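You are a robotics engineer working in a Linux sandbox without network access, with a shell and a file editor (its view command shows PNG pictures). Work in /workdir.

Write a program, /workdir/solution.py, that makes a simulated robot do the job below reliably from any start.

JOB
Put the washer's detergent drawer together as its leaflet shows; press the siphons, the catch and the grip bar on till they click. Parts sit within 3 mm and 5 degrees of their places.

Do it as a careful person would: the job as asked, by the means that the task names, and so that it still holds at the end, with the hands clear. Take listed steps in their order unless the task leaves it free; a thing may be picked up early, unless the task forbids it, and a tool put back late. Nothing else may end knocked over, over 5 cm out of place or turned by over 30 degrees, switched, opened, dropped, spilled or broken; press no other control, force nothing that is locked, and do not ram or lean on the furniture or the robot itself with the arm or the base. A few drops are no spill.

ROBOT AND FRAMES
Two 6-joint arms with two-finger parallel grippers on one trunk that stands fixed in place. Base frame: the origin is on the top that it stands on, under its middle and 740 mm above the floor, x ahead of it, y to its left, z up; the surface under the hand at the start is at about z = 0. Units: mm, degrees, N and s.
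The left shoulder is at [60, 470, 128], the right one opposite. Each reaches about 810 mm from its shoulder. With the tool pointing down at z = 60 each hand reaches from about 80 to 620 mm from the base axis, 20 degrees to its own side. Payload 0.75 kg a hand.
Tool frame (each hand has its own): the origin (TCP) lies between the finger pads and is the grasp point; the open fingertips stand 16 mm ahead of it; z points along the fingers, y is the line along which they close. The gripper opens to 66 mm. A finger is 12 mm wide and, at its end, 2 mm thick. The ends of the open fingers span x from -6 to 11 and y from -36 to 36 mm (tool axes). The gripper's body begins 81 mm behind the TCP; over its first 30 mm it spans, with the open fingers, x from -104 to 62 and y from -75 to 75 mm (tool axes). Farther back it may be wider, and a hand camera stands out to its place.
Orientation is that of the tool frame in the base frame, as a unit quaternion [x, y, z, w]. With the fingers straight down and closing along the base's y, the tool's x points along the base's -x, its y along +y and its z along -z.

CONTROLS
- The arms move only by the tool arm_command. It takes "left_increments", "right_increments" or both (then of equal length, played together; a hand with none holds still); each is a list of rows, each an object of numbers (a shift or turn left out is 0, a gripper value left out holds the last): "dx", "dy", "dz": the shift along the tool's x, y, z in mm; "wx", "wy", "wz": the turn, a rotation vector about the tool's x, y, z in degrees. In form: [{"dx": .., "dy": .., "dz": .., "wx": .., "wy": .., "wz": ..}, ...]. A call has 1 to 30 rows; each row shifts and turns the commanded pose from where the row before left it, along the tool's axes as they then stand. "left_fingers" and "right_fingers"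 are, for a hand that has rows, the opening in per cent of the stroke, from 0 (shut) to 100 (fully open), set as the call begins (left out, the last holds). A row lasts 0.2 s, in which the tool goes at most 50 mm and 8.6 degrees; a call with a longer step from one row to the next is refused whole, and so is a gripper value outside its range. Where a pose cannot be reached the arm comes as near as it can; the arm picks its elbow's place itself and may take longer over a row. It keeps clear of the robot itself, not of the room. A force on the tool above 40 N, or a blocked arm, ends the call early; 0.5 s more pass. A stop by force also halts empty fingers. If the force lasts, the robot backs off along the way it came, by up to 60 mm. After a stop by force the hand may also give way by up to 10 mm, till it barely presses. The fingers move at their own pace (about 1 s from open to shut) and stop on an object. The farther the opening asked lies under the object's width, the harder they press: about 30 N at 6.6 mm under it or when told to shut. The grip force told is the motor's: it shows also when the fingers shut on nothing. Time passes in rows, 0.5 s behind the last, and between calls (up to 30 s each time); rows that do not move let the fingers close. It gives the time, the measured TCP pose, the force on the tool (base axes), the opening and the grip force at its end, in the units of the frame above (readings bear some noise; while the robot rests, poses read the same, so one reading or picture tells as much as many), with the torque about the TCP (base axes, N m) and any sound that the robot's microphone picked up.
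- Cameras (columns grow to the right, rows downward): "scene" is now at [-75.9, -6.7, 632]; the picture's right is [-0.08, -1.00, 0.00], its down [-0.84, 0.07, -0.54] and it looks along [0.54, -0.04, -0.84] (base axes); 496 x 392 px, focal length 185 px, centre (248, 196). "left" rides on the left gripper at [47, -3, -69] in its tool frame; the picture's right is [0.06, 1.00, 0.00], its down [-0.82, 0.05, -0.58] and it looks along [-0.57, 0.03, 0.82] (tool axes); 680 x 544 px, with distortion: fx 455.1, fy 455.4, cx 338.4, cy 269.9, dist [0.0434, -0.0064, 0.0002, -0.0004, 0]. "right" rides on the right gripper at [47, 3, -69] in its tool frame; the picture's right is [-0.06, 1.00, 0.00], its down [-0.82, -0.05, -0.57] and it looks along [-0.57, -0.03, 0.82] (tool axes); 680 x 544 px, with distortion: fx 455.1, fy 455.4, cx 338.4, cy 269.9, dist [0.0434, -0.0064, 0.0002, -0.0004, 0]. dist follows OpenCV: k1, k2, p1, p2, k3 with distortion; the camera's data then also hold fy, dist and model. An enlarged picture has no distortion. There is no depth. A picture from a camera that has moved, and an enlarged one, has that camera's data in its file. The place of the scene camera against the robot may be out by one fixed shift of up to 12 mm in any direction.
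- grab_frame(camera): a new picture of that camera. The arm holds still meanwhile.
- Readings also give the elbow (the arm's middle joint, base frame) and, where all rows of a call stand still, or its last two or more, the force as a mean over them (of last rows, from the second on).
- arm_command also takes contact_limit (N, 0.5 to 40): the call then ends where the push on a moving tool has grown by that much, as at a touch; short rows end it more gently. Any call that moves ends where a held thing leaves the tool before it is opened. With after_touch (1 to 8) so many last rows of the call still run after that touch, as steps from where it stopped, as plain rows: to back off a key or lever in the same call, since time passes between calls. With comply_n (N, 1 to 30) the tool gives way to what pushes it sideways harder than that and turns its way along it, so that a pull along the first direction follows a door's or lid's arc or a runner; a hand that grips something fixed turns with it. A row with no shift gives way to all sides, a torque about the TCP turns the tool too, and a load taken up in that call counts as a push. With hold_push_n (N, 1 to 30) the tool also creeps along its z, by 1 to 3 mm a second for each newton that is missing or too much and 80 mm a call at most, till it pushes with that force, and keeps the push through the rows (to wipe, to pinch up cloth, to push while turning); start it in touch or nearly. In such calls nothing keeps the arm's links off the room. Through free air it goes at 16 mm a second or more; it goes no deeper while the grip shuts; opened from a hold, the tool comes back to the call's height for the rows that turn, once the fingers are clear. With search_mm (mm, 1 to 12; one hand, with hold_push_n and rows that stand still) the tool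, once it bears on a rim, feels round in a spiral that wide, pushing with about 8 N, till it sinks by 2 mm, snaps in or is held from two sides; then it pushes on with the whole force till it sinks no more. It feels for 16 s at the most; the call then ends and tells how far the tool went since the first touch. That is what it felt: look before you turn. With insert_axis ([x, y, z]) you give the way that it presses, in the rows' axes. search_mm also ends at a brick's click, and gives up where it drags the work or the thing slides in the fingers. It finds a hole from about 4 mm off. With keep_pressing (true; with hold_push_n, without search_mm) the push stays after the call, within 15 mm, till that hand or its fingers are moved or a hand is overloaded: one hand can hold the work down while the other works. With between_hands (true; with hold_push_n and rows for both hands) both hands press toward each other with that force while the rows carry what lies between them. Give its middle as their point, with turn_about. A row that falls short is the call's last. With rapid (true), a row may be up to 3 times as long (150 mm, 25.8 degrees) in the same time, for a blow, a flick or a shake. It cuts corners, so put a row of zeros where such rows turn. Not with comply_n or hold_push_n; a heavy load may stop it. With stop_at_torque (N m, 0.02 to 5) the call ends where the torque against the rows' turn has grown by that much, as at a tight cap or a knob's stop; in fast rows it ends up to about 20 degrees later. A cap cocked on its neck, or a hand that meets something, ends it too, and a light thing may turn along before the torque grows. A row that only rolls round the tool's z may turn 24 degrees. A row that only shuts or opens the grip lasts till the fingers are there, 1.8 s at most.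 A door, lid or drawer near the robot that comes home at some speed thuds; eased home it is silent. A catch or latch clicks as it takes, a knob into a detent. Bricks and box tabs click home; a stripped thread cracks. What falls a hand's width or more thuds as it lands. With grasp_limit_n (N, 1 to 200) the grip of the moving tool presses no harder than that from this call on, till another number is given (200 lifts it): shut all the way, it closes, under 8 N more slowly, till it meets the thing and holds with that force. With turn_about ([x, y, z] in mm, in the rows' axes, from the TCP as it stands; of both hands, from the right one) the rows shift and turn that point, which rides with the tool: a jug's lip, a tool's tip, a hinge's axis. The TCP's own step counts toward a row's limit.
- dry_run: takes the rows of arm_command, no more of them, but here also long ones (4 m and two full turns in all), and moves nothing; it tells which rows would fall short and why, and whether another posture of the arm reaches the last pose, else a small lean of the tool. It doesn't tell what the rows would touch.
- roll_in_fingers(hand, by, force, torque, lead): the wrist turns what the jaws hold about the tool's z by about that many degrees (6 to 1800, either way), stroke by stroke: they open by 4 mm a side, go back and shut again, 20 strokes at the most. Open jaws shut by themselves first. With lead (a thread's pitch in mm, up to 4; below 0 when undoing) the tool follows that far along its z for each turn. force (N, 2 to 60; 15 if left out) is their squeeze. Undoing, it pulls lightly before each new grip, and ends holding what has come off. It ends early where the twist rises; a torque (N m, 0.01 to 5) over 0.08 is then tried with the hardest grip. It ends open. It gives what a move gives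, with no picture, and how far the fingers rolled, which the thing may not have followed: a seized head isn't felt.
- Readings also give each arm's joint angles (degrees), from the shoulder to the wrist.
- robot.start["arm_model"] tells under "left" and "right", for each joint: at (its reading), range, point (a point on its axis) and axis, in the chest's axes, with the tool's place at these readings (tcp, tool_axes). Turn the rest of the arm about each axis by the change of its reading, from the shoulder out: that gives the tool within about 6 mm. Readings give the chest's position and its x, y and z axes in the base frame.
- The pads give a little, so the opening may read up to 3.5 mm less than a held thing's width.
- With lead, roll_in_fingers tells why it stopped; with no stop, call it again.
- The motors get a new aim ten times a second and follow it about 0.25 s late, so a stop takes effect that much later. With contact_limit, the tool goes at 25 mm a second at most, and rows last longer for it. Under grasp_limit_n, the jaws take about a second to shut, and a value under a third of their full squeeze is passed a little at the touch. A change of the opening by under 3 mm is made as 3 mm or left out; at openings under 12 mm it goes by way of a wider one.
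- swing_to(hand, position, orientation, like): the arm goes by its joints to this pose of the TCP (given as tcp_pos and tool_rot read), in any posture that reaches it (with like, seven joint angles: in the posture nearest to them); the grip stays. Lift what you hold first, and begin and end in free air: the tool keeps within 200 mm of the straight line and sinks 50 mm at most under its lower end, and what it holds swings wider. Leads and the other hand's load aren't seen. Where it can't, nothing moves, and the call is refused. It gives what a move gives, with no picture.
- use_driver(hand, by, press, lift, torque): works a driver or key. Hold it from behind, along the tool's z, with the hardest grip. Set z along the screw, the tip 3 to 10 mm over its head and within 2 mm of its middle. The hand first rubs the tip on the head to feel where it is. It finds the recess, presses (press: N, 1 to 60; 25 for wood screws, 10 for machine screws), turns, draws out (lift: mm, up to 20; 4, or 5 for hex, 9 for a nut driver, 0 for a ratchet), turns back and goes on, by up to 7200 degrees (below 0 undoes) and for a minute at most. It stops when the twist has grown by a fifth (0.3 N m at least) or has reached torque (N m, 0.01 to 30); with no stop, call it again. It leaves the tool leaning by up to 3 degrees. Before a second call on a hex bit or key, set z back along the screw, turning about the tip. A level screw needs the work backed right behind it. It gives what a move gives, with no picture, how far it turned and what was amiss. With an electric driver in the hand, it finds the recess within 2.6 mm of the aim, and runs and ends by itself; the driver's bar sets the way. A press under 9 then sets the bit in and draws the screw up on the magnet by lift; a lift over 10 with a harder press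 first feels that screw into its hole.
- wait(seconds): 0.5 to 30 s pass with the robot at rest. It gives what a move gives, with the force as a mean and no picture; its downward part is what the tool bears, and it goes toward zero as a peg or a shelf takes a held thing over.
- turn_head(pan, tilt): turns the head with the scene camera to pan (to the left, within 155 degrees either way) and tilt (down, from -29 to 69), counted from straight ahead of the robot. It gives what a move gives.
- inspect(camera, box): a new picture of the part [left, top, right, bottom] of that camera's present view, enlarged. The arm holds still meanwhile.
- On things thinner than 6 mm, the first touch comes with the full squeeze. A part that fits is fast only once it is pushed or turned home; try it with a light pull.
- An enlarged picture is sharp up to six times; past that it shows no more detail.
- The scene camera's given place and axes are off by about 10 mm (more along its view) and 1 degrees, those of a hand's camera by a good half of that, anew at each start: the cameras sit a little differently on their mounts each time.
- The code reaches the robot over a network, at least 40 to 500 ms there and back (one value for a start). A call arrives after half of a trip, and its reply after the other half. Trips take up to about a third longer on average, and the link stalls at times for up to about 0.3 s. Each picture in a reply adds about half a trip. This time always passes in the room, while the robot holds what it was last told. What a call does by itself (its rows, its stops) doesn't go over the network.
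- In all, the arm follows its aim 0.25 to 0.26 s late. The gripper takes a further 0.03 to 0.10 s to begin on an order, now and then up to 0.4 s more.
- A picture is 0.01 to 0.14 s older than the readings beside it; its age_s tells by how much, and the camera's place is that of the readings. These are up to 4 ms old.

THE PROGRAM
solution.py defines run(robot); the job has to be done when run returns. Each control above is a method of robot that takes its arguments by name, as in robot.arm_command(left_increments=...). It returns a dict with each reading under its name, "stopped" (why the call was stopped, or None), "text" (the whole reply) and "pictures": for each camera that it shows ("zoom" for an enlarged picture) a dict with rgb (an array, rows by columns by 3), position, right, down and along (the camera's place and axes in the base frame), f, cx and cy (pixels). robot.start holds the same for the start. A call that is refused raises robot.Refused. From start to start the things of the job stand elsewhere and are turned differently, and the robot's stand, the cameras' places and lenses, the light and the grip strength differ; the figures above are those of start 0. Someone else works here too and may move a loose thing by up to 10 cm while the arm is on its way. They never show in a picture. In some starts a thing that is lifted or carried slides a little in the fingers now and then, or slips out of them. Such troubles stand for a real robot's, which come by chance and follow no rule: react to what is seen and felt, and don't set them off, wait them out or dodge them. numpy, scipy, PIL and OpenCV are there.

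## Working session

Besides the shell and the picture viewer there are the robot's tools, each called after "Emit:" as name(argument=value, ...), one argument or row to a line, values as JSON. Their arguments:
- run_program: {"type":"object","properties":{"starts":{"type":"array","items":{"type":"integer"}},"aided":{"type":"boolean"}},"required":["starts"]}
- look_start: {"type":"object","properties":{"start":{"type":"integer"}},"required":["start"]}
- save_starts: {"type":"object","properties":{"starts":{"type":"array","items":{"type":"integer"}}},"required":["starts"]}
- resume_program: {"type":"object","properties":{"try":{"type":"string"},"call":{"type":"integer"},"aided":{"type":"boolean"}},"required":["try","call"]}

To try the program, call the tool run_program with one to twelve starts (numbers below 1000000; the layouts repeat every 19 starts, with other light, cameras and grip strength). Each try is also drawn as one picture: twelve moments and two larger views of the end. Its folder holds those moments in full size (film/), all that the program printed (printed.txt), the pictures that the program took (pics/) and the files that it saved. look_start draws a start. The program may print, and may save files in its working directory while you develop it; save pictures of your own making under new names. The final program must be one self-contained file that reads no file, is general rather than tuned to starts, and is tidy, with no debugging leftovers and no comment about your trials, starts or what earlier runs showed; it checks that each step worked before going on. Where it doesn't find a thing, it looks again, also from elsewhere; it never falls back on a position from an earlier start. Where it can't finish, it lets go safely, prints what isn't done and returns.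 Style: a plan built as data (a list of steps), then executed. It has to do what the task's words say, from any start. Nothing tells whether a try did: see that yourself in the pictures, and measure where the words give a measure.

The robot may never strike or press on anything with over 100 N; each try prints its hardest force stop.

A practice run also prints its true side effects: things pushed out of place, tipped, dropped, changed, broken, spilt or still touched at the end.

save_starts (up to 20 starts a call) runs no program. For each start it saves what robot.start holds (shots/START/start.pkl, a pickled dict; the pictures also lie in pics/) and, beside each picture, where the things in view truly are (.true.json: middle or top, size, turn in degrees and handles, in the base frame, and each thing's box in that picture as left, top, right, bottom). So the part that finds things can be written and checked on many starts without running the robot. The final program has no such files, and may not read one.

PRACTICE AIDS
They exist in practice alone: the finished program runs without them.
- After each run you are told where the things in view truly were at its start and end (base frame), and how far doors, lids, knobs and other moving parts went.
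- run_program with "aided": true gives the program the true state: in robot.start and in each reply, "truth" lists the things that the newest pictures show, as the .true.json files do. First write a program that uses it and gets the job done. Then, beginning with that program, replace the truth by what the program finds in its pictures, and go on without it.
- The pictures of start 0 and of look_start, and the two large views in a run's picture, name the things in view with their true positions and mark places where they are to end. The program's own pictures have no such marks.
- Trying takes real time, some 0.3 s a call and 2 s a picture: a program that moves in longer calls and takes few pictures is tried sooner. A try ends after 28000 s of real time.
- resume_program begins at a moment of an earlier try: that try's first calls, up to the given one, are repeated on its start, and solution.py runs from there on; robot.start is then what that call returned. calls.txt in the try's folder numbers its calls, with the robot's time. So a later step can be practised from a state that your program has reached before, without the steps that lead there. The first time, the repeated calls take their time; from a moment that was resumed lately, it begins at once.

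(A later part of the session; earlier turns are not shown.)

```bash
cd /workdir; ls -la dev; wc -l dev/[a-z]_*.py; cat dev/a_geom.py dev/b_models.py
```

```text
total 480
drwxr-xr-x 2 agent agent   4096 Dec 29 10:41 .
drwxr-xr-x 7 agent agent   4096 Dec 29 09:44 ..
-rw-r--r-- 1 agent agent  11447 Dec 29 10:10 a_geom.py
-rw-r--r-- 1 agent agent   3376 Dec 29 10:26 b_models.py
-rw-r--r-- 1 agent agent   1963 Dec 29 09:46 base0.py
-rw-r--r-- 1 agent agent   2812 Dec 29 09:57 bundle.py
-rw-r--r-- 1 agent agent  15787 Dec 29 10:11 c_vision.py
-rw-r--r-- 1 agent agent   4039 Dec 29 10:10 d_arm.py
-rw-r--r-- 1 agent agent   3310 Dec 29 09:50 k0.py
-rw-r--r-- 1 agent agent 401549 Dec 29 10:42 loc9.pkl
-rw-r--r-- 1 agent agent   1316 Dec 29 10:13 loc9.py
-rw-r--r-- 1 agent agent   1022 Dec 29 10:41 loc9b.py
-rw-r--r-- 1 agent agent   2816 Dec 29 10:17 measure.py
-rw-r--r-- 1 agent agent    597 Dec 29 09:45 mont.py
-rw-r--r-- 1 agent agent   1780 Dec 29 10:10 off.py
-rw-r--r-- 1 agent agent   4387 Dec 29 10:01 v0.py
  265 dev/a_geom.py
   72 dev/b_models.py
  299 dev/c_vision.py
   86 dev/d_arm.py
  722 total
"""Puts the washer's detergent drawer together, in the order of its leaflet.

Every part has a small model made of boxes and cylinders. The hand cameras fit these models to the
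edges in their pictures; one hand carries a part while the other watches it from the side, and the
part is steered into its place on the drawer body by what both cameras measure.
Units are mm, degrees and N. Poses are 4 x 4 matrices.
"""
import itertools
from dataclasses import dataclass, field

import cv2
import numpy as np
from scipy.spatial import ConvexHull
from scipy.spatial.transform import Rotation

# ---------------------------------------------------------------- poses

UP = np.array([0.0, 0.0, 1.0])


def rot(vector):
    return cv2.Rodrigues(np.radians(np.asarray(vector, float)))[0]


def rot_x(angle):
    return rot([angle, 0, 0])


def rot_y(angle):
    return rot([0, angle, 0])


def rot_z(angle):
    return rot([0, 0, angle])


def rotvec(pose):
    return np.degrees(Rotation.from_matrix(pose[:3, :3]).as_rotvec())


def frame(point=(0, 0, 0), axes=None):
    pose = np.eye(4)
    pose[:3, 3] = point
    if axes is not None:
        pose[:3, :3] = axes
    return pose


def inv(pose):
    return frame(-pose[:3, :3].T @ pose[:3, 3], pose[:3, :3].T)


def apply(pose, points):
    return np.asarray(points, float) @ pose[:3, :3].T + pose[:3, 3]


def unit(vector):
    vector = np.asarray(vector, float)
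    return vector / (np.linalg.norm(vector, axis=-1, keepdims=True) + 1e-12)


def norm(vector):
    return float(np.linalg.norm(vector))


def shifted(pose, shift):
    return frame(shift) @ pose


def nudged(pose, twist, pivot=None):
    """The pose shifted by twist[:3] and turned by twist[3:] about a pivot (its origin if none)."""
    pivot = pose[:3, 3] if pivot is None else pivot
    turn = rot(twist[3:])
    return frame(turn @ (pose[:3, 3] - pivot) + pivot + twist[:3], turn @ pose[:3, :3])


def twist_between(start, end, pivot=None):
    """The twist with which `nudged` takes start to end."""
    pivot = start[:3, 3] if pivot is None else pivot
    motion = end @ inv(start)
    return np.r_[apply(motion, pivot) - pivot, rotvec(motion)]


def blend(start, end, share):
    return nudged(start, share * twist_between(start, end))


def angle_between(first, second):
    return float(np.degrees(np.arccos(np.clip(unit(first) @ unit(second), -1, 1))))


# ---------------------------------------------------------------- shapes

def box(x, y, z, bevel=0.0):
    """A box between the given (low, high) pairs; a single number is a width about zero."""
    spans = [(-s / 2, s / 2) if np.isscalar(s) else (min(s), max(s)) for s in (x, y, z)]
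    return [s[0] for s in spans] + [s[1] for s in spans] + [bevel]


def rod(radius, z, x=0.0, y=0.0, chamfer=0.0):
    """An upright cylinder, with a chamfer round its top."""
    return [x, y, radius, z[0], z[1], chamfer]


def ring(radius, z, x=0.0, y=0.0, spacing=0.8):
    """Points and tangents of a level circle."""
    angles = np.linspace(0, 2 * np.pi, 4 * int(2 + np.pi * radius / spacing / 2), endpoint=False)
    out = np.stack([np.cos(angles), np.sin(angles), 0 * angles], 1)
    return out * radius + [x, y, z], np.cross(UP, out)


def outline(x, y, z):
    """Points and tangents of a level rectangle."""
    corners = np.array([[x[0], y[0], z], [x[1], y[0], z], [x[1], y[1], z], [x[0], y[1], z]], float)
    points, tangents = [], []
    for start, end in zip(corners, np.roll(corners, -1, 0)):
        shares = spread(0, 1, 1 / norm(end - start))
        points.append(start + shares[:, None] * (end - start))
        tangents.append(np.tile(unit(end - start), (len(shares), 1)))
    return np.concatenate(points), np.concatenate(tangents)


def spread(low, high, spacing):
    count = max(1, int(round((high - low) / spacing)))
    return low + (np.arange(count) + 0.5) * (high - low) / count


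class Shape:
    """A union of boxes and upright cylinders, with the edges that a camera can see on it."""

    def __init__(self, boxes=(), rods=(), marks=(), spacing=1.0):
        self.boxes = np.array(boxes, float).reshape(-1, 7)
        self.rods = np.array(rods, float).reshape(-1, 6)
        self.marks = marks
        self.spacing = spacing
        corners = [np.array(list(itertools.product(*zip(b[:3], b[3:6])))) for b in self.boxes]
        corners += [np.concatenate([ring(r, z, x, y, r / 2)[0] for z in (low, high)])
                    for x, y, r, low, high, _ in self.rods]
        self.splits = np.cumsum([len(hull) for hull in corners])[:-1]
        self.corners = np.concatenate(corners)
        self.low, self.high = self.corners.min(0), self.corners.max(0)
        self.middle = (self.low + self.high) / 2
        self.radius = norm(self.high - self.middle)
        self.bounds = self if len(corners) == 1 else Shape([[*self.low, *self.high, 0]])
        self.creases = None

    def distance(self, points):
        """Signed distance of points from the surface."""
        best = np.full(len(points), np.inf)
        if len(self.boxes):
            over = np.maximum(self.boxes[:, :3] - points[:, None], points[:, None] - self.boxes[:, 3:6])
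            outside = np.sqrt((np.maximum(over, 0) ** 2).sum(2))
            best = (outside + np.minimum(over.max(2), 0)).min(1)
        for x, y, radius, low, high, _ in self.rods:
            side = np.hypot(points[:, 0] - x, points[:, 1] - y) - radius
            end = np.maximum(low - points[:, 2], points[:, 2] - high)
            gap = np.hypot(np.maximum(side, 0), np.maximum(end, 0)) + np.minimum(np.maximum(side, end), 0)
            best = np.minimum(best, gap)
        return best

    def hides(self, points, eye, margin=-0.05):
        """Which points are hidden from the eye by this shape, grown by a margin."""
        rays = (points - eye).astype(np.float32)
        rays[np.abs(rays) < 1e-6] = 1e-6
        hidden = np.zeros(len(points), bool)
        if len(self.boxes):
            enter, leave = np.float32(0), np.float32(1)
            for axis in range(3):
                step = 1 / rays[:, axis]
                low = np.outer((self.boxes[:, axis] - margin - eye[axis]).astype(np.float32), step)
                high = np.outer((self.boxes[:, axis + 3] + margin - eye[axis]).astype(np.float32), step)
                enter = np.maximum(enter, np.minimum(low, high))
                leave = np.minimum(leave, np.maximum(low, high))
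            hidden |= (enter < leave).any(0)
        rays = rays.astype(float)
        for x, y, radius, low, high, chamfer in self.rods:
            offset = eye[:2] - [x, y]
            square, along = (rays[:, :2] ** 2).sum(1), rays[:, :2] @ offset
            root = np.sqrt(np.maximum(along ** 2 - square * (offset @ offset - (radius + margin) ** 2), 0))
            ends = np.outer([low - margin - eye[2], high - chamfer + margin - eye[2]], 1 / rays[:, 2])
            enter = np.maximum(np.maximum((-along - root) / square, ends.min(0)), 0)
            hidden |= enter < np.minimum(np.minimum((-along + root) / square, ends.max(0)), 1)
        return hidden

    def raw_creases(self):
        """Rows of point, tangent, the two face normals and the bevel, along all edges of the solids."""
        rows = []

        def add(points, tangents, first, second, bevel):
            parts = [np.broadcast_to(part, points.shape) for part in (points, tangents, first, second)]
            rows.append(np.concatenate(parts + [np.full((len(points), 1), bevel)], 1))

        axes = np.eye(3)
        for b in self.boxes:
            for axis, one, two in itertools.product(range(3), (0, 1), (0, 1)):
                i, j = (axis + 1) % 3, (axis + 2) % 3
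                steps = spread(b[axis] + b[6], b[axis + 3] - b[6], self.spacing)
                points = np.outer(steps, axes[axis]) + axes[i] * b[i + 3 * one] + axes[j] * b[j + 3 * two]
                add(points, axes[axis], axes[i] * (2 * one - 1), axes[j] * (2 * two - 1), b[6])
        for x, y, radius, low, high, chamfer in self.rods:
            for size, height, side in ((radius, low, -1), (radius - chamfer, high, 1)):
                points, tangents = ring(size, height, x, y)
                out = np.cross(tangents, UP)
                add(points, tangents, unit(out + UP) if chamfer and side > 0 else out, side * UP, 0)
        return np.concatenate(rows)

    def free_creases(self, rows):
        """Which of these lie on an outer edge of the whole shape."""
        points, first, second = rows[:, :3], rows[:, 6:9], rows[:, 9:12]
        probes = (first + second, first - second, second - first)
        free = np.all([self.distance(points + 0.1 * probe) > 0 for probe in probes], 0)
        return free | (np.abs((first * second).sum(1)) > 0.5)

    def edges(self, eye):
        """Points, tangents and outward normals (zero off the outline) of the edges that face the eye."""
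        if self.creases is None:
            rows = self.raw_creases()
            self.creases = rows[self.free_creases(rows)]
        points, tangents, first, second = np.split(self.creases[:, :12], 4, 1)
        sight = unit(eye - points)
        facing = np.stack([(first * sight).sum(1), (second * sight).sum(1)])
        rim = facing.min(0) < 0.03
        out = unit(np.cross(tangents, sight))
        out *= np.sign((out * (first + second)).sum(1))[:, None]
        rounding = np.where(rim[:, None], out, unit(first + second)) - first - second
        keep = facing.max(0) > 0
        found = [(points[keep], (rounding * self.creases[:, 12:])[keep], tangents[keep], (out * rim[:, None])[keep])]
        for x, y, radius, low, high, chamfer in self.rods:
            offset = eye[:2] - [x, y]
            if norm(offset) > 1.5 * radius:
                heights = np.outer(spread(low, high - chamfer, 0.8), UP)
                for side in (-1, 1):
                    angle = np.arctan2(offset[1], offset[0]) + side * np.arccos(radius / norm(offset))
                    out = np.array([np.cos(angle), np.sin(angle), 0]) + 0 * heights
                    found.append((heights + [x, y, 0] + radius * out, 0 * out, UP + 0 * out, out))
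        found += [(points, 0 * points, tangents, 0 * points) for points, tangents in self.marks]
        return [np.concatenate(part) for part in zip(*found)]

    def skin(self, spacing):
        """Points spread over the surface."""
        points = []
        for b in self.boxes:
            steps = [np.linspace(b[i], b[i + 3], 2 + int((b[i + 3] - b[i]) / spacing)) for i in range(3)]
            grid = np.stack(np.meshgrid(*steps), -1).reshape(-1, 3)
            points.append(grid[((grid == b[:3]) | (grid == b[3:6])).any(1)])
        for x, y, radius, low, high, _ in self.rods:
            heights = np.linspace(low, high, 2 + int((high - low) / spacing))
            points += [ring(radius, z, x, y, spacing)[0] for z in heights]
        return np.concatenate(points)


class Screen:
    """A convex piece of the robot, in a camera's frame, that hides what lies behind it."""

    def __init__(self, corners, margin):
        planes = np.unique(ConvexHull(corners).equations.round(5), axis=0)
        self.normals, self.limits = planes[:, :3], margin - planes[:, 3]

    def hides(self, points):
        rates = points @ self.normals.T
        shares = self.limits / np.where(np.abs(rates) < 1e-9, 1e-9, rates)
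        enter = np.where(rates < 0, shares, 0).max(1, initial=0)
        return enter < np.where(rates >= 0, shares, 1).min(1, initial=1)


# ---------------------------------------------------------------- the parts
# A part's z points up and its x and y lie along the body's once it is fitted.

SIGNS = (-1, 1)
BOARD_TOP, MAT_TOP = 9.0, 11.0
BOARD_X, BOARD_Y = (-178, 158), (-400, 420)
RACKS = {"long divider": (-134.5, 0), "liquid flap": (-70, 310), "short divider": (-130, 310)}


def body_shape():
    """The drawer body: x across it, y along it toward the front panel, z up from its underside."""
    boxes = [box(132, 260, (0.5, 4), 0.6)]
    for side in SIGNS:
        boxes += [box((62.9 * side, 66 * side), 260, (4, 52), 0.6),
                  box(125.8, (126.9 * side, 130 * side), (4, 52), 0.6),
                  box((38 * side, 42 * side), (130, 134), (0.5, 50), 0.9),
                  box((38 * side, 47.9 * side), (134, 137), (0.5, 50), 0.9)]
        boxes += [box((5 + 1.95 * way, 5 + 5.05 * way), (120.7 * side, 126.9 * side), (4, 48), 0.9) for way in SIGNS]
        boxes += [box((-62.9, -56.7), (y + 1.95 * side, y + 5.05 * side), (4, 48), 0.9) for y in (-45, 45)]
    boxes += [box((14, 56), (y - 1.5, y + 1.5), (4, 16), 0.9) for y in (110, 26, 20, -44)]
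    boxes += [box((28, 42), (-97, -73), (4, 36), 0.9), box((32, 38), (-93, -77), (36, 48), 0.9)]
    return Shape(boxes, marks=[outline((-37.5, -22), (y - 1.6, y + 1.6), 4.2) for y in (-84.8, -3.2, 3.2)])


def board_shape():
    """The board with its mat, racks and pegs, from the table's top under the middle of the drawer."""
    boxes = [box(BOARD_X, BOARD_Y, (0, BOARD_TOP), 1.0), box(170, (-150, 175), (BOARD_TOP, MAT_TOP), 0.3)]
    for side, end in itertools.product(SIGNS, SIGNS):
        for (x, y), half in zip(RACKS.values(), (95, 20, 20)):
            boxes.append(box((x + 2 * side, x + 10 * side), (y + end * half - 5, y + end * half + 5), (9, 23), 0.8))
    boxes += [box((45, 75), (241.5 + 8 * side, 241.5 + 16 * side), (9, 21), 0.8) for side in SIGNS]
    return Shape(boxes, [rod(4.4, (9, 23), x, -325, 1.0) for x in (-5, 85)], spacing=2.0)


def long_divider_shape():
    ribs = [box((-7.6, -1.5), (y + 1.95 * side, y + 5.05 * side), (0, 44), 0.9) for y in (-45, 45) for side in SIGNS]
    return Shape([box(3, 253, (0, 48), 0.6)] + ribs)


def plate_shape():
    return Shape([box(65.1, 3, (0, 48), 0.6), box(24, 3, (48, 62), 0.6)], spacing=0.7)


def cup_shape(length):
    boxes, half = [box(54, length, (0, 3), 0.6)], length / 2
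    for side in SIGNS:
        end = ((half - 3) * side, half * side)
        boxes += [box((24 * side, 27 * side), length, (3, 42), 0.6), box(48, end, (3, 42), 0.6),
                  box(24, end, (42, 60), 0.6)]
    return Shape(boxes, [rod(8, (3, 6)), rod(5, (6, 38), chamfer=0.9)])


def siphon_shape():
    return Shape(rods=[rod(8.5, (0, 32)), rod(14, (32, 35)), rod(8, (35, 53), chamfer=1.6)], spacing=0.8)


def catch_shape():
    return Shape([box(13, 23, (0, 13), 0.7), box(18, 32, (13, 24.3), 0.7)],
                 marks=[outline((-3.7, 3.7), (-8.5, 8.5), -0.01)], spacing=0.5)


def panel_shape():
    boxes = [box(152, 14, (0, 66), 2.5)]
    for side in SIGNS:
        boxes += [box((48.5 * side, 52 * side), (-11, -7), (0, 50), 0.6),
                  box((42.5 * side, 52 * side), (-14, -11), (0, 50), 0.6)]
    return Shape(boxes, [rod(3, (66, 74), 30 * side, 0, 1.0) for side in SIGNS])


def bar_shape():
    return Shape([box(90, 16, (0, 15), 1.0)], spacing=0.7)
```

```bash
cd /workdir; cat dev/c_vision.py dev/d_arm.py
```

```text
# ---------------------------------------------------------------- pictures and model fitting

# Hue (degrees), its half range and the least saturation of each colour, after white balance.
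HUES = {"blue": (212, 22, 0.30), "green": (120, 15, 0.30), "orange": (23, 9, 0.62),
        "brown": (14, 13, 0.30), "yellow": (48, 9, 0.66)}
DIRECTIONS = 8


def ramp(value, low, high):
    return np.clip((value - low) / (high - low), 0, 1)


@dataclass(eq=False)
class Thing:
    """Something on the table; its pose is in the world frame, and None while it is not found."""
    name: str
    shape: Shape
    colour: str = None
    pose: np.ndarray = None

    @property
    def middle(self):
        return apply(self.pose, self.shape.middle)


class View:
    """One undistorted picture, with the pose of its camera in the world frame."""

    def __init__(self, picture, pose, screens, balance):
        self.rgb = np.ascontiguousarray(picture["rgb"])
        self.f = float(picture["f"])
        self.centre = np.array([picture["cx"], picture["cy"]]) - 0.5
        self.size = np.array(self.rgb.shape[1::-1])
        self.pose = pose
        self.screens = screens
        self.smooth = cv2.GaussianBlur(self.rgb.astype(np.float32), (0, 0), 1.0) * np.float32(balance)
        self.cache = {}

    @property
    def middle(self):
        return self.pose[:3, 3]

    def project(self, points):
        local = apply(inv(self.pose), points)
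        depth = np.maximum(local[..., 2], 1.0)
        return self.centre + self.f * local[..., :2] / depth[..., None], depth

    def inside(self, pixels, border=4):
        return ((pixels > border) & (pixels < self.size - 1 - border)).all(-1)

    def ground(self, pixel, height):
        """Where the ray through a pixel meets a level plane."""
        ray = self.pose[:3, :3] @ np.r_[(np.asarray(pixel) - self.centre) / self.f, 1]
        return self.middle + ray * (height - self.middle[2]) / min(ray[2], -1e-3)

    def tint(self, colour):
        """How much each pixel looks like that colour, from 0 to 1."""
        if colour not in self.cache:
            hue, saturation, value = cv2.split(cv2.cvtColor(self.smooth, cv2.COLOR_RGB2HSV))
            if colour in HUES:
                middle, spread_, least = HUES[colour]
                away = np.abs((hue - middle + 180) % 360 - 180)
                like = ramp(away, spread_ + 3, spread_ - 3) * ramp(saturation, least - 0.06, least + 0.06)
                like *= ramp(value, 6, 14)
            else:
                like = ramp(saturation, 0.27, 0.17) * ramp(value, 30, 50)
            self.cache[colour] = like.astype(np.float32)
        return self.cache[colour]

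    def ridges(self, shrink):
        """Edge strength for each direction, in a picture shrunk by a whole factor."""
        if shrink not in self.cache:
            small = cv2.resize(self.smooth, None, fx=1 / shrink, fy=1 / shrink, interpolation=cv2.INTER_AREA)
            across, down = (cv2.Sobel(small, cv2.CV_32F, *order, scale=1 / 8) for order in ((1, 0), (0, 1)))
            xx, yy, xy = (across * across).mean(2), (down * down).mean(2), (across * down).mean(2)
            power = xx + yy
            strength = power / (power + 16) * np.sqrt(power / cv2.dilate(power + 1e-3, np.ones((3, 3))))
            twice = np.arctan2(2 * xy, xx - yy)
            maps = []
            for angle in np.arange(DIRECTIONS) * 2 * np.pi / DIRECTIONS:
                layer = (strength * np.maximum(np.cos(twice - angle), 0) ** 2).astype(np.float32)
                maps.append(cv2.GaussianBlur(layer, (0, 0), 0.7) - 0.5 * cv2.blur(layer, (11, 11)))
            self.cache[shrink] = np.array(maps)
        return self.cache[shrink]

    def hidden(self, points, things):
        """Which world points lie behind the robot or one of these things."""
        hidden = np.zeros(len(points), bool)
        local = apply(inv(self.pose), points)
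        for screen in self.screens:
            hidden |= screen.hides(local)
        for thing in things:
            back = inv(thing.pose)
            eye, open_ = apply(back, self.middle), np.flatnonzero(~hidden)
            own = apply(back, points[open_])
            near = thing.shape.bounds.hides(own, eye, 1.0)
            hidden[open_[near]] = thing.shape.hides(own[near], eye, 0.6)
        return hidden

    def samples(self, thing, others, step=6.0, most=900):
        """Rows of point, tangent and outward normal, in the thing's frame, along its visible edges."""
        eye = apply(inv(thing.pose), self.middle)
        points, rounding, tangents, outward = thing.shape.edges(eye)
        pixels, depth = self.project(apply(thing.pose, points))
        keep = np.flatnonzero(self.inside(pixels) & (depth > 20))
        if len(keep):
            stride = max(step * np.median(depth[keep]) / self.f / thing.shape.spacing, len(keep) / most, 1)
            keep = keep[np.arange(0, len(keep) - 0.5, stride).astype(int)]
            keep = keep[~thing.shape.hides(points[keep], eye)]
            keep = keep[~self.hidden(apply(thing.pose, points[keep]), [o for o in others if o is not thing])]
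        return np.stack([points + rounding, tangents, outward], 1)[keep]

    def normals(self, pose, samples):
        """Pixels of edge samples, the normals there (outward on an outline) and how well they show."""
        points = apply(pose, samples[:, 0])
        pixels, depth = self.project(points)
        along, out = (self.project(points + 0.1 * samples[:, i] @ pose[:3, :3].T)[0] - pixels for i in (1, 2))
        normals = unit(along)[:, ::-1] * [1, -1]
        normals[(normals * out).sum(1) < 0] *= -1
        return pixels, normals, ramp(np.linalg.norm(along, axis=1) * depth / (0.1 * self.f), 0.2, 0.4)

    def match(self, thing, samples, reach):
        """For each sample: its normal, how far off the likeliest edge lies along it, and its strength."""
        pixels, normals, shown = self.normals(thing.pose, samples)
        steps = np.arange(-int(reach) - 3, int(reach) + 4)
        line = (pixels[:, None] + steps[:, None] * normals[:, None]).astype(np.float32)
        sideways = (2.5 * normals[:, None, ::-1] * [1, -1]).astype(np.float32)
        profile = sum(cv2.remap(self.smooth, line + side * sideways, None, cv2.INTER_LINEAR,
                                borderMode=cv2.BORDER_REPLICATE) for side in (-1, 0, 1)) / 3
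        slope = np.sqrt(((profile[:, 3:-1] - profile[:, 1:-3]) ** 2).mean(2)) / 2
        before, middle, after = slope[:, :-2], slope[:, 1:-1], slope[:, 2:]
        strength = middle ** 2 / (middle ** 2 + 2.5 ** 2) * ((middle >= before) & (middle > after))
        rim = np.abs(samples[:, 2]).sum(1) > 0
        if thing.colour:
            tint = cv2.remap(self.tint(thing.colour), line, None, cv2.INTER_LINEAR)
            inner, outer = np.maximum(tint[:, :-6], tint[:, 1:-5]), tint[:, 6:]
            own = np.where(rim[:, None], inner, np.minimum(inner, outer))
            strength = strength * (0.1 + 0.9 * own)
        offsets = steps[3:-3]
        best = (strength * np.exp(-0.5 * (offsets / (0.6 * reach)) ** 2)).argmax(1)
        index = np.arange(len(best)), best
        curve = np.minimum(before[index] - 2 * middle[index] + after[index], -1e-6)
        offset = offsets[best] + np.clip(0.5 * (before[index] - after[index]) / curve, -0.5, 0.5)
        return normals, offset, strength[index] * shown, np.where(rim, 1.0, 0.5) * shown

    def gradient(self, points, normals):
        """How many pixels along its normal each point moves for a millimetre along the world's axes."""
        local = apply(inv(self.pose), points)
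        rows = np.c_[normals, -(normals * local[:, :2]).sum(1) / local[:, 2]] * self.f / local[:, 2:]
        return rows @ self.pose[:3, :3].T, float(np.median(self.f / local[:, 2]))

    def silhouette(self, shape, pose, scale=1.0, corner=(0, 0), size=None):
        size = self.size if size is None else size
        mask = np.zeros((int(size[1]), int(size[0])), np.uint8)
        pixels = ((self.project(apply(pose, shape.corners))[0] - corner + 0.5) * scale - 0.5).clip(-4000, 4000)
        for hull in np.split((pixels * 8).round().astype(np.int32), shape.splits):
            cv2.fillConvexPoly(mask, cv2.convexHull(hull), 1, shift=3)
        return mask

    def robot_mask(self):
        if "robot" not in self.cache:
            grid = np.stack(np.meshgrid(*(np.arange(2, side, 4) for side in self.size)), -1)
            rays = np.c_[(grid.reshape(-1, 2) - self.centre) / self.f, np.ones(grid.size // 2)]
            mask = np.any([screen.hides(rays * 900) for screen in self.screens], 0).reshape(grid.shape[:2])
            mask = cv2.dilate(mask.astype(np.uint8), np.ones((3, 3)))
            self.cache["robot"] = cv2.resize(mask, tuple(self.size.tolist()), interpolation=cv2.INTER_NEAREST)
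        return self.cache["robot"]


def doubt(shift, turn):
    """The covariance of a pose that is known to so many mm and degrees."""
    return np.diag(np.r_[np.broadcast_to(shift, 3), np.broadcast_to(turn, 3)].astype(float) ** 2)


@dataclass
class Fit:
    """The share of each (view, thing)'s edges that the picture bears out, and what doubt is left."""
    support: dict
    counts: dict
    covariance: dict

    def score(self, *members):
        pairs = [pair for pair in self.support if all(member in pair for member in members)]
        return sum(self.support[p] * self.counts[p] for p in pairs) / (sum(self.counts[p] for p in pairs) + 8)


def fit(pairs, priors, others, reaches=(8, 6, 4, 3, 2.5)):
    """Moves the views and things in `priors` (each with its expected pose and covariance) till the
    edges of the (view, thing) pairs lie on those in the pictures. `others` may hide them."""
    slots = {item: slice(6 * i, 6 * i + 6) for i, item in enumerate(priors)}
    weights = {item: np.linalg.inv(covariance) for item, (_, covariance) in priors.items()}
    samples, result = {}, Fit({}, {}, {})
    for round_, reach in enumerate(reaches):
        blocks = []
        for view, thing in pairs:
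            if round_ % 3 == 0:
                samples[view, thing] = view.samples(thing, others, 6 if round_ else 8)
            found = samples[view, thing]
            if len(found) < 4:
                continue
            normals, offset, strength, worth = view.match(thing, found, reach)
            points = apply(thing.pose, found[:, 0])
            gradient, scale = view.gradient(points, normals)
            rows = np.zeros((len(found), 6 * len(priors)))
            for item, sign in ((thing, 1), (view, -1)):
                if item in slots:
                    rows[:, slots[item]] = sign * np.c_[gradient, np.radians(np.cross(points - item.middle, gradient))]
            noise = float(np.hypot(0.5, 0.12 * scale))
            blocks.append((rows, offset, strength * worth * min(1, 60 / len(found) + 0.1) / noise ** 2, noise))
            hits = np.minimum(1.3 * strength, 1) * np.exp(-0.5 * (offset / (1.6 * noise + 0.4)) ** 2)
            result.support[view, thing] = float(hits @ worth / (worth.sum() + 1e-6))
            result.counts[view, thing] = len(found)
        step = np.zeros(6 * len(priors))
        for tighten in (2.5, 3.5, 4.5):
            matrix, vector = np.zeros((len(step), len(step))), np.zeros(len(step))
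            for item, slot in slots.items():
                matrix[slot, slot] = weights[item]
                vector[slot] = weights[item] @ twist_between(item.pose, priors[item][0], item.middle)
            for rows, offset, weight, noise in blocks:
                width = max(reach / tighten, 1.3 * noise)
                weight = weight * min(1, (2 * noise / width) ** 2) / (1 + ((offset - rows @ step) / width) ** 2) ** 1.5
                matrix += rows.T @ (rows * weight[:, None])
                vector += rows.T @ (weight * offset)
            step = np.linalg.solve(matrix, vector)
        for item, slot in slots.items():
            item.pose = nudged(item.pose, step[slot], item.middle)
    covariance = np.linalg.inv(matrix)
    result.covariance = {item: covariance[slot, slot] for item, slot in slots.items()}
    return result


def sweep(view, things, others, motions, reach, keep=3):
    """Tries rigid motions of the things, each with all shifts across the picture up to `reach` pixels.
    Returns the best few as (motion, shift in pixels)."""
    shrink = 2 if reach < 50 else 3 if reach < 110 else 4
    half = int(reach / shrink) + 1
    maps = np.pad(view.ridges(shrink), ((0, 0), (half, half), (half, half)))
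    windows = np.lib.stride_tricks.sliding_window_view(maps, (2 * half + 1,) * 2, (1, 2))
    found = [view.samples(thing, others, 8, 500) for thing in things]
    world = np.concatenate([np.stack([apply(t.pose, s[:, 0]), s[:, 1] @ t.pose[:3, :3].T, 0 * s[:, 2]], 1)
                            for t, s in zip(things, found)])
    world = world[::1 + len(world) // 350]
    if len(world) < 8:
        return []
    offsets = np.arange(-half, half + 1)
    nearness = 1 - 0.12 * (offsets[:, None] ** 2 + offsets ** 2) / half ** 2
    peaks = []
    for motion in motions:
        pixels, normals, shown = view.normals(motion, world)
        use = view.inside(pixels) & (shown > 0.5)
        cells = ((pixels[use] + 0.5) / shrink).astype(int)
        bins = (np.arctan2(normals[use, 1], normals[use, 0]) / np.pi * DIRECTIONS).round().astype(int) % DIRECTIONS
        share = 1 / np.sqrt(np.bincount(bins, minlength=DIRECTIONS)[bins] + 5.0)
        score = np.tensordot((share / (share.sum() + 1)).astype(np.float32),
                             windows[bins, cells[:, 1], cells[:, 0]], 1) * nearness
        for _ in range(2):
            row, column = np.unravel_index(score.argmax(), score.shape)
            peaks.append((score[row, column], motion, shrink * np.array([column - half, row - half], float)))
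            score[max(row - 2, 0):row + 3, max(column - 2, 0):column + 3] = -1
    peaks.sort(key=lambda peak: -peak[0])
    chosen, seen = [], []
    for _, motion, shift in peaks:
        pixels = view.project(apply(motion, world[::8, 0]))[0] + shift
        if all(np.abs(pixels - other).mean() > 1.2 * shrink for other in seen):
            seen.append(pixels)
            chosen.append((motion, shift))
        if len(chosen) == keep:
            break
    return chosen


def pan(view, point, shift):
    """The turn about the camera that moves a point's image by so many pixels."""
    pixel = view.project(point)[0]
    start, end = (unit(view.pose[:3, :3] @ np.r_[(p - view.centre) / view.f, 1]) for p in (pixel, pixel + shift))
    return nudged(np.eye(4), np.r_[0, 0, 0, np.degrees(np.cross(start, end))], view.middle)


def place_camera(view, landmarks, others, shift, turn, offsets=((0, 0, 0),)):
    """Finds a camera's pose from the landmarks in its picture, given its doubt in mm and degrees."""
    expected = view.pose
    aim = view.ground(view.size / 2, 30)
    axis = unit(aim - view.middle)
    steps = int(turn / 0.6)
    motions = [nudged(frame(offset), np.r_[0, 0, 0, axis * roll], aim)
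               for roll in np.linspace(-2 * turn, 2 * turn, 2 * steps + 1) * (steps > 0) for offset in offsets]
    reach = min(170, 2 * view.f * (np.radians(turn) + shift / norm(aim - view.middle)) + 6)
    starts = [inv(pan(view, aim, pixels) @ motion) @ expected
              for motion, pixels in sweep(view, landmarks, others, motions, reach, 2 + int(turn))]
    best = (0.0, expected)
    for view.pose in starts or [expected]:
        result = fit([(view, thing) for thing in landmarks], {view: (expected, doubt(shift, turn))}, others,
                     (14, 10, 8, 6, 4, 3, 2.5) if turn > 1.5 else (8, 6, 4, 3))
        if result.score(view) > best[0]:
            best = (result.score(view), view.pose)
    view.pose = best[1]
    return best[0]


# ---------------------------------------------------------------- the robot's build

JOINT_LOW = np.array([-175.0, -104, 2, -175, -105, -175])
JOINT_HIGH = np.array([175.0, 70, 178, 175, 126, 175])
UPPER_ARM, FOREARM, HAND, CROOK = float(np.hypot(300, 60)), 300.0, 200.0, float(np.degrees(np.arctan2(60, 300)))
SIDES = {"left": -1, "right": 1}
TIP = np.array([3.0, 0.0, 16.0])


def finger_corners(gap, side):
    """The eight corners of a finger in the tool frame: its tip first, then its root."""
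    inner = gap / 2 + 0.15
    tip = [(x, y, z) for x, z in ((-1.95, 16.25), (7.95, 15.75)) for y in (inner, inner + 1.4)]
    root = [(x, y, -44) for x in (-22.1, 21.7) for y in (inner + 5.5, inner + 24.9)]
    return np.array(tip + root) * [1, side, 1]


def block(x, y, z):
    return np.array(list(itertools.product(x, y, z)), float)


def hand_pieces(gap):
    """The hand as convex pieces in the tool frame: the fingers, their roots, rail, motor, bracket, camera."""
    pieces = [finger_corners(gap, side) for side in (-1, 1)]
    pieces += [block((-25, 25), (side * (gap / 2 + 5.5), side * (gap / 2 + 27)), (-82, -44)) for side in (-1, 1)]
    pieces += [block((-30, 30), (-75, 75), (-112, -81)), block((-32, 32), (-30, 30), (-225, -112))]
    for outline_, half in ((((-103, -90), (-118, -122), (-79, -140), (-30, -135), (-30, -112), (-62, -105)), 24),
                           (((52, -70), (63, -87), (49, -97), (30, -92), (38, -79)), 12)):
        pieces.append(np.array([(x, y, z) for x, z in outline_ for y in (-half, half)], float))
    return pieces


def shoulder(hand):
    return np.array([60.0, -470.0 * SIDES[hand], 128.0])


def links(hand, joints):
    """The tool's pose, and a point on each joint's axis and its direction."""
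    side = SIDES[hand]
    base = rot_z(side * joints[0])
    forearm = base @ rot_y(joints[1] + joints[2])
    rolled = forearm @ rot_z(side * joints[3])
    tool = rolled @ rot_y(joints[4]) @ rot_z(side * joints[5])
    elbow = shoulder(hand) + UPPER_ARM * (base @ rot_y(joints[1] + CROOK))[:, 2]
    wrist = elbow + FOREARM * forearm[:, 2]
    points = np.array([shoulder(hand), shoulder(hand), elbow, wrist, wrist, wrist])
    axes = np.array([side * UP, base[:, 1], base[:, 1], side * forearm[:, 2], rolled[:, 1], side * tool[:, 2]])
    return frame(wrist + HAND * tool[:, 2], tool), points, axes


def forward(hand, joints):
    return links(hand, joints)[0]


def jacobian(hand, joints, point=None):
    """Shift of a point on the tool (mm) and turn (degrees) for a degree of each joint."""
    pose, points, axes = links(hand, joints)
    point = pose[:3, 3] if point is None else point
    return np.r_[np.radians(np.cross(axes, point - points)).T, axes.T]


def inverse(hand, pose):
    """Joint angles with the elbow up, as near as the arm reaches, and how much reach it has to spare."""
    side = SIDES[hand]
    wrist = pose[:3, 3] - HAND * pose[:3, 2] - shoulder(hand)
    spare = UPPER_ARM + FOREARM - norm(wrist)
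    span = np.clip(norm(wrist), 20, UPPER_ARM + FOREARM - 0.01)
    heading = np.degrees(np.arctan2(wrist[1], wrist[0]))
    lean = np.degrees(np.arctan2(np.hypot(wrist[0], wrist[1]), wrist[2]))
    upper = lean - np.degrees(np.arccos((UPPER_ARM ** 2 + span ** 2 - FOREARM ** 2) / (2 * UPPER_ARM * span)))
    lower = lean + np.degrees(np.arccos((FOREARM ** 2 + span ** 2 - UPPER_ARM ** 2) / (2 * FOREARM * span)))
    rest = (rot_z(heading) @ rot_y(lower)).T @ pose[:3, :3]
    turns = np.degrees([np.arctan2(rest[1, 2], rest[0, 2]), np.arccos(np.clip(rest[2, 2], -1, 1)),
                        np.arctan2(rest[2, 1], -rest[2, 0])])
    return np.r_[side * heading, upper - CROOK, lower - upper + CROOK, turns * [side, 1, side]], spare


def tool_pose(reply, hand):
    return frame(reply[hand + "_tcp_pos"], Rotation.from_quat(reply[hand + "_tool_rot"]).as_matrix())


def camera_pose(picture):
    left, _, right = np.linalg.svd(np.stack([picture["right"], picture["down"], picture["along"]], 1))
    return frame(picture["position"], left @ right)
```

```bash
cd /workdir; cat dev/off.py dev/loc9.py dev/loc9b.py dev/k0.py; cat shots/0/*.true.json | head -c 5000; ls shots/0 shots/0/pics
```

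```text
# offline helpers
import json,glob,sys,pickle,time,os
from PIL import Image
for f in sorted(glob.glob('/workdir/dev/[a-z]_*.py')): exec(compile(open(f).read(),f,'exec'))
np.set_printoptions(precision=2,suppress=True,linewidth=200)
def loadpic(path):
    c=json.load(open(path[:-4]+'.json')); c={k:np.array(v) if isinstance(v,list) else v for k,v in c.items()}
    c['rgb']=np.array(Image.open(path).convert('RGB')); return c
def startmount(s,h):
    d=pickle.load(open(f'/workdir/shots/{s}/start.pkl','rb')); return inv(tool_pose(d,h))@camera_pose(d['pictures'][h])
def own_screens(M,gap=66,m=4): return [Screen(apply(inv(M),p),m) for p in hand_pieces(gap)[:4]]
def draw(view,things,sc=1,others=None):
    im=cv2.resize(view.rgb,None,fx=sc,fy=sc,interpolation=cv2.INTER_CUBIC)
    for t in things:
        s=view.samples(t,things if others is None else others,4,3000)
        for u in (view.project(apply(t.pose,s[:,0]))[0]+.5)*sc-.5: cv2.circle(im,tuple((u*16).round().astype(int)),11,(255,0,0) if t.colour not in('orange','brown') else (0,255,255),-1,cv2.LINE_AA,4)
    return im
def sheet(ims,cols,out='/tmp/m.png',sc=1,flip=True,labels=None):
    ims=[cv2.resize(i[::-1,::-1] if flip else i,None,fx=sc,fy=sc,interpolation=cv2.INTER_AREA) for i in ims]
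    h=max(i.shape[0] for i in ims); w=max(i.shape[1] for i in ims)
    M=np.zeros((h*((len(ims)+cols-1)//cols),w*cols,3),np.uint8)
    for k,i in enumerate(ims):
        if labels: cv2.putText(i,str(labels[k]),(3,14),0,.45,(255,255,0),1)
        M[k//cols*h:k//cols*h+i.shape[0],k%cols*w:k%cols*w+i.shape[1]]=i
    Image.fromarray(M).save(out)
def truth(s):
    d={}
    for c in ['scene','left','right']:
        for t in json.load(open(f'/workdir/shots/{s}/pics/000_{c}.true.json'))['things']: d[t['name']]=t
    return d
import os; os.environ['OPENBLAS_NUM_THREADS']='1'
exec(open('/workdir/dev/off.py').read())
cv2.setNumThreads(1)
body=Thing('body',body_shape(),'white'); board=Thing('board',board_shape())
out={}
for s in eval(sys.argv[1]):
    D=f'/workdir/runs/009_start{s}/'; log=pickle.load(open(D+'log.pkl','rb')); fs=sorted(glob.glob(D+'pics/*zoom.png'))
    c=truth(s)['detergent drawer board']['centre']; board.pose=frame([c[0]+10,c[1]-10,0]); body.pose=frame([c[0]+10,c[1]-10,11])
    res=[]; t0=time.time()
    for (h,pc,r,cmd),f in zip(log,fs):
        p=loadpic(f); M=startmount(s,h); v=View(p,camera_pose(pc),own_screens(M),[.93,1,1.08])
        C=v.pose; best=(0,C)
        for d in (0,-12,12,-24,24):
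            v.pose=shifted(C,C[:3,2]*d)
            sc=place_camera(v,[body,board],[body,board],12,4.5)
            if sc>best[0]: best=(sc,v.pose)
            if sc>.85: break
        v.pose=best[1]
        for k in range(2): sc=fit([(v,body),(v,board)],{v:(v.pose,doubt(20,5))},[body,board],(14,10,8,6,4,3,2.5)).score(v)
        R=fit([(v,body),(v,board)],{v:(v.pose,doubt(50,15))},[body,board],(4,3,2.5))
        res.append((h,f,camera_pose(pc),v.pose,R.score(v),M,r,R.covariance[v]))
    print(s,np.array([r[4] for r in res]),round((time.time()-t0)/len(res),2)); out[s]=res
pickle.dump(out,open(sys.argv[2],'wb'))
import os; os.environ['OPENBLAS_NUM_THREADS']='1'
exec(open('/workdir/dev/off.py').read())
cv2.setNumThreads(1)
body=Thing('body',body_shape(),'white'); board=Thing('board',board_shape())
ld=Thing('ld',long_divider_shape()); fl=Thing('fl',plate_shape()); sd=Thing('sd',plate_shape())
out=pickle.load(open('/workdir/dev/loc9.pkl','rb'))
for s in out:
    c=truth(s)['detergent drawer board']['centre']; board.pose=frame([c[0]+10,c[1]-10,0]); body.pose=frame([c[0]+10,c[1]-10,11])
    ld.pose=board.pose@frame([-134.5,0,9]); fl.pose=board.pose@frame([-70,310,9],rot_z(90)); sd.pose=board.pose@frame([-130,310,9],rot_z(90)); A=[body,board,ld,fl,sd]
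    res=[]
    for h,f,C,T,sc,M,r,cov in out[s]:
        v=View(loadpic(f),T,own_screens(M),[.93,1,1.08])
        for k in range(2): R=fit([(v,t) for t in A],{v:(v.pose,doubt(50,15))},A,(8,6,5,4,3,2.5))
        res.append((h,f,C,v.pose,R.score(v),M,r,R.covariance[v]))
    out[s]=res; print(s,np.array([r[4] for r in res]))
pickle.dump(out,open('/workdir/dev/loc9.pkl','wb'))
import numpy as np, cv2
from scipy.spatial.transform import Rotation as Rot
np.set_printoptions(precision=2,suppress=True,linewidth=200)
def rot(v): return cv2.Rodrigues(np.radians(np.asarray(v,float)))[0]
def rotvec(R): return np.degrees(Rot.from_matrix(R[:3,:3]).as_rotvec())
def Rx(a): return rot([a,0,0])
def Ry(a): return rot([0,a,0])
def Rz(a): return rot([0,0,a])
def frame(p=(0,0,0),R=None):
    T=np.eye(4); T[:3,3]=p
    if R is not None: T[:3,:3]=R
    return T
def inv(T): return frame(-T[:3,:3].T@T[:3,3],T[:3,:3].T)
DOWN=np.diag([-1.,1,-1])
LO=np.array([-175,-104,2,-175,-105,-175.]); HI=np.array([175,70,178,175,126,175.])
UP,FORE,HAND,CR=np.hypot(300,60),300.,200.,np.degrees(np.arctan2(60,300))
def fk(h,q):
    s=1 if h=='right' else -1
    A=Rz(s*q[0]); F=A@Ry(q[1]+q[2]); R=F@Rz(s*q[3])@Ry(q[4])@Rz(s*q[5])
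    return frame(np.array([60,-470*s,128.])+UP*(A@Ry(q[1]+CR))[:,2]+FORE*F[:,2]+HAND*R[:,2],R)
def ik(h,T,near=None):
    s=1 if h=='right' else -1
    w=T[:3,3]-HAND*T[:3,2]-[60,-470*s,128.]; d=np.linalg.norm(w)
    if d>UP+FORE-1 or d<30: return None
    az=np.degrees(np.arctan2(w[1],w[0])); b=np.degrees(np.arctan2(np.hypot(*w[:2]),w[2]))
    a1=np.degrees(np.arccos((UP**2+d*d-FORE**2)/(2*UP*d))); a2=np.degrees(np.arccos((FORE**2+d*d-UP**2)/(2*FORE*d)))
    q2=b-a1-CR; W=(Rz(az)@Ry(b+a2)).T@T[:3,:3]
    q=np.array([s*az,q2,b+a2-q2,s*np.degrees(np.arctan2(W[1,2],W[0,2])),np.degrees(np.arccos(np.clip(W[2,2],-1,1))),s*np.degrees(np.arctan2(W[2,1],-W[2,0]))])
    return q if (q>LO).all() and (q<HI).all() else None
def tcp(r,h): return frame(r[h+'_tcp_pos'],Rot.from_quat(r[h+'_tool_rot']).as_matrix())
def camT(c):
    U,_,V=np.linalg.svd(np.stack([c['right'],c['down'],c['along']],1)); return frame(c['position'],U@V)
def row(A,B):
    d=inv(A)@B; return dict(zip(('dx','dy','dz','wx','wy','wz'),map(float,[*d[:3,3],*rotvec(d)])))
class B:
    def __init__(s,robot):
        s.robot=robot; s.r=robot.start; s.cmd={h:tcp(s.r,h) for h in ('left','right')}
        s.M={h:inv(tcp(s.r,h))@camT(s.r['pictures'][h]) for h in s.cmd}
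    def play(s,h,Ts,**k):
        rs=[row(a,b) for a,b in zip([s.cmd[h]]+Ts,Ts)]; s.cmd[h]=Ts[-1]
        while rs:
            s.r=s.robot.arm_command(**{h+'_increments':rs[:30]},**k); rs=rs[30:]
            if s.r['stopped']: print('STOP',s.r['stopped'])
    def go(s,h,T,**k):
        q0,q1=ik(h,s.cmd[h]),ik(h,T)
        if q1 is None: print('unreachable',T[:3,3]); return False
        n=1
        while True:
            Ts=[fk(h,q0+(q1-q0)*i/n) for i in range(n+1)]
            if all(np.linalg.norm(a[:3,3]-b[:3,3])<45 and np.linalg.norm(rotvec(inv(a)@b))<8 for a,b in zip(Ts,Ts[1:])): break
            n+=1
        s.play(h,Ts[1:]+[Ts[-1]],**k); return True
    def look_pose(s,h,P,dist,az,el):
        a,e=np.radians([az,el])
        z=np.array([np.cos(a)*np.cos(e),np.sin(a)*np.cos(e),-np.sin(e)])
        x=np.array([-np.sin(a),np.cos(a),0]); y=np.cross(z,x)
        return frame(np.array(P)-dist*z,np.stack([x,y,z],1))@inv(s.M[h])
    def zoom(s,h,P,w):
        C=tcp(s.r,h)@s.M[h]; d=(inv(C)@[*P,1])[:3]
        u,v=338.4+455*d[0]/d[2],269.9+455*d[1]/d[2]; a=max(57,min(339,w/2*455/d[2])); b=a*.8
        u=min(max(u,a),680-a); v=min(max(v,b),544-b)
        return s.robot.inspect(camera=h,box=[int(u-a),int(v-b),int(u+a),int(v+b)])
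shots/0:
pics
start.pkl

shots/0/pics:
000_left.json
000_left.png
000_left.true.json
000_right.json
000_right.png
000_right.true.json
000_scene.json
000_scene.png
000_scene.true.jsoncat: 'shots/0/*.true.json': No such file or directory
```

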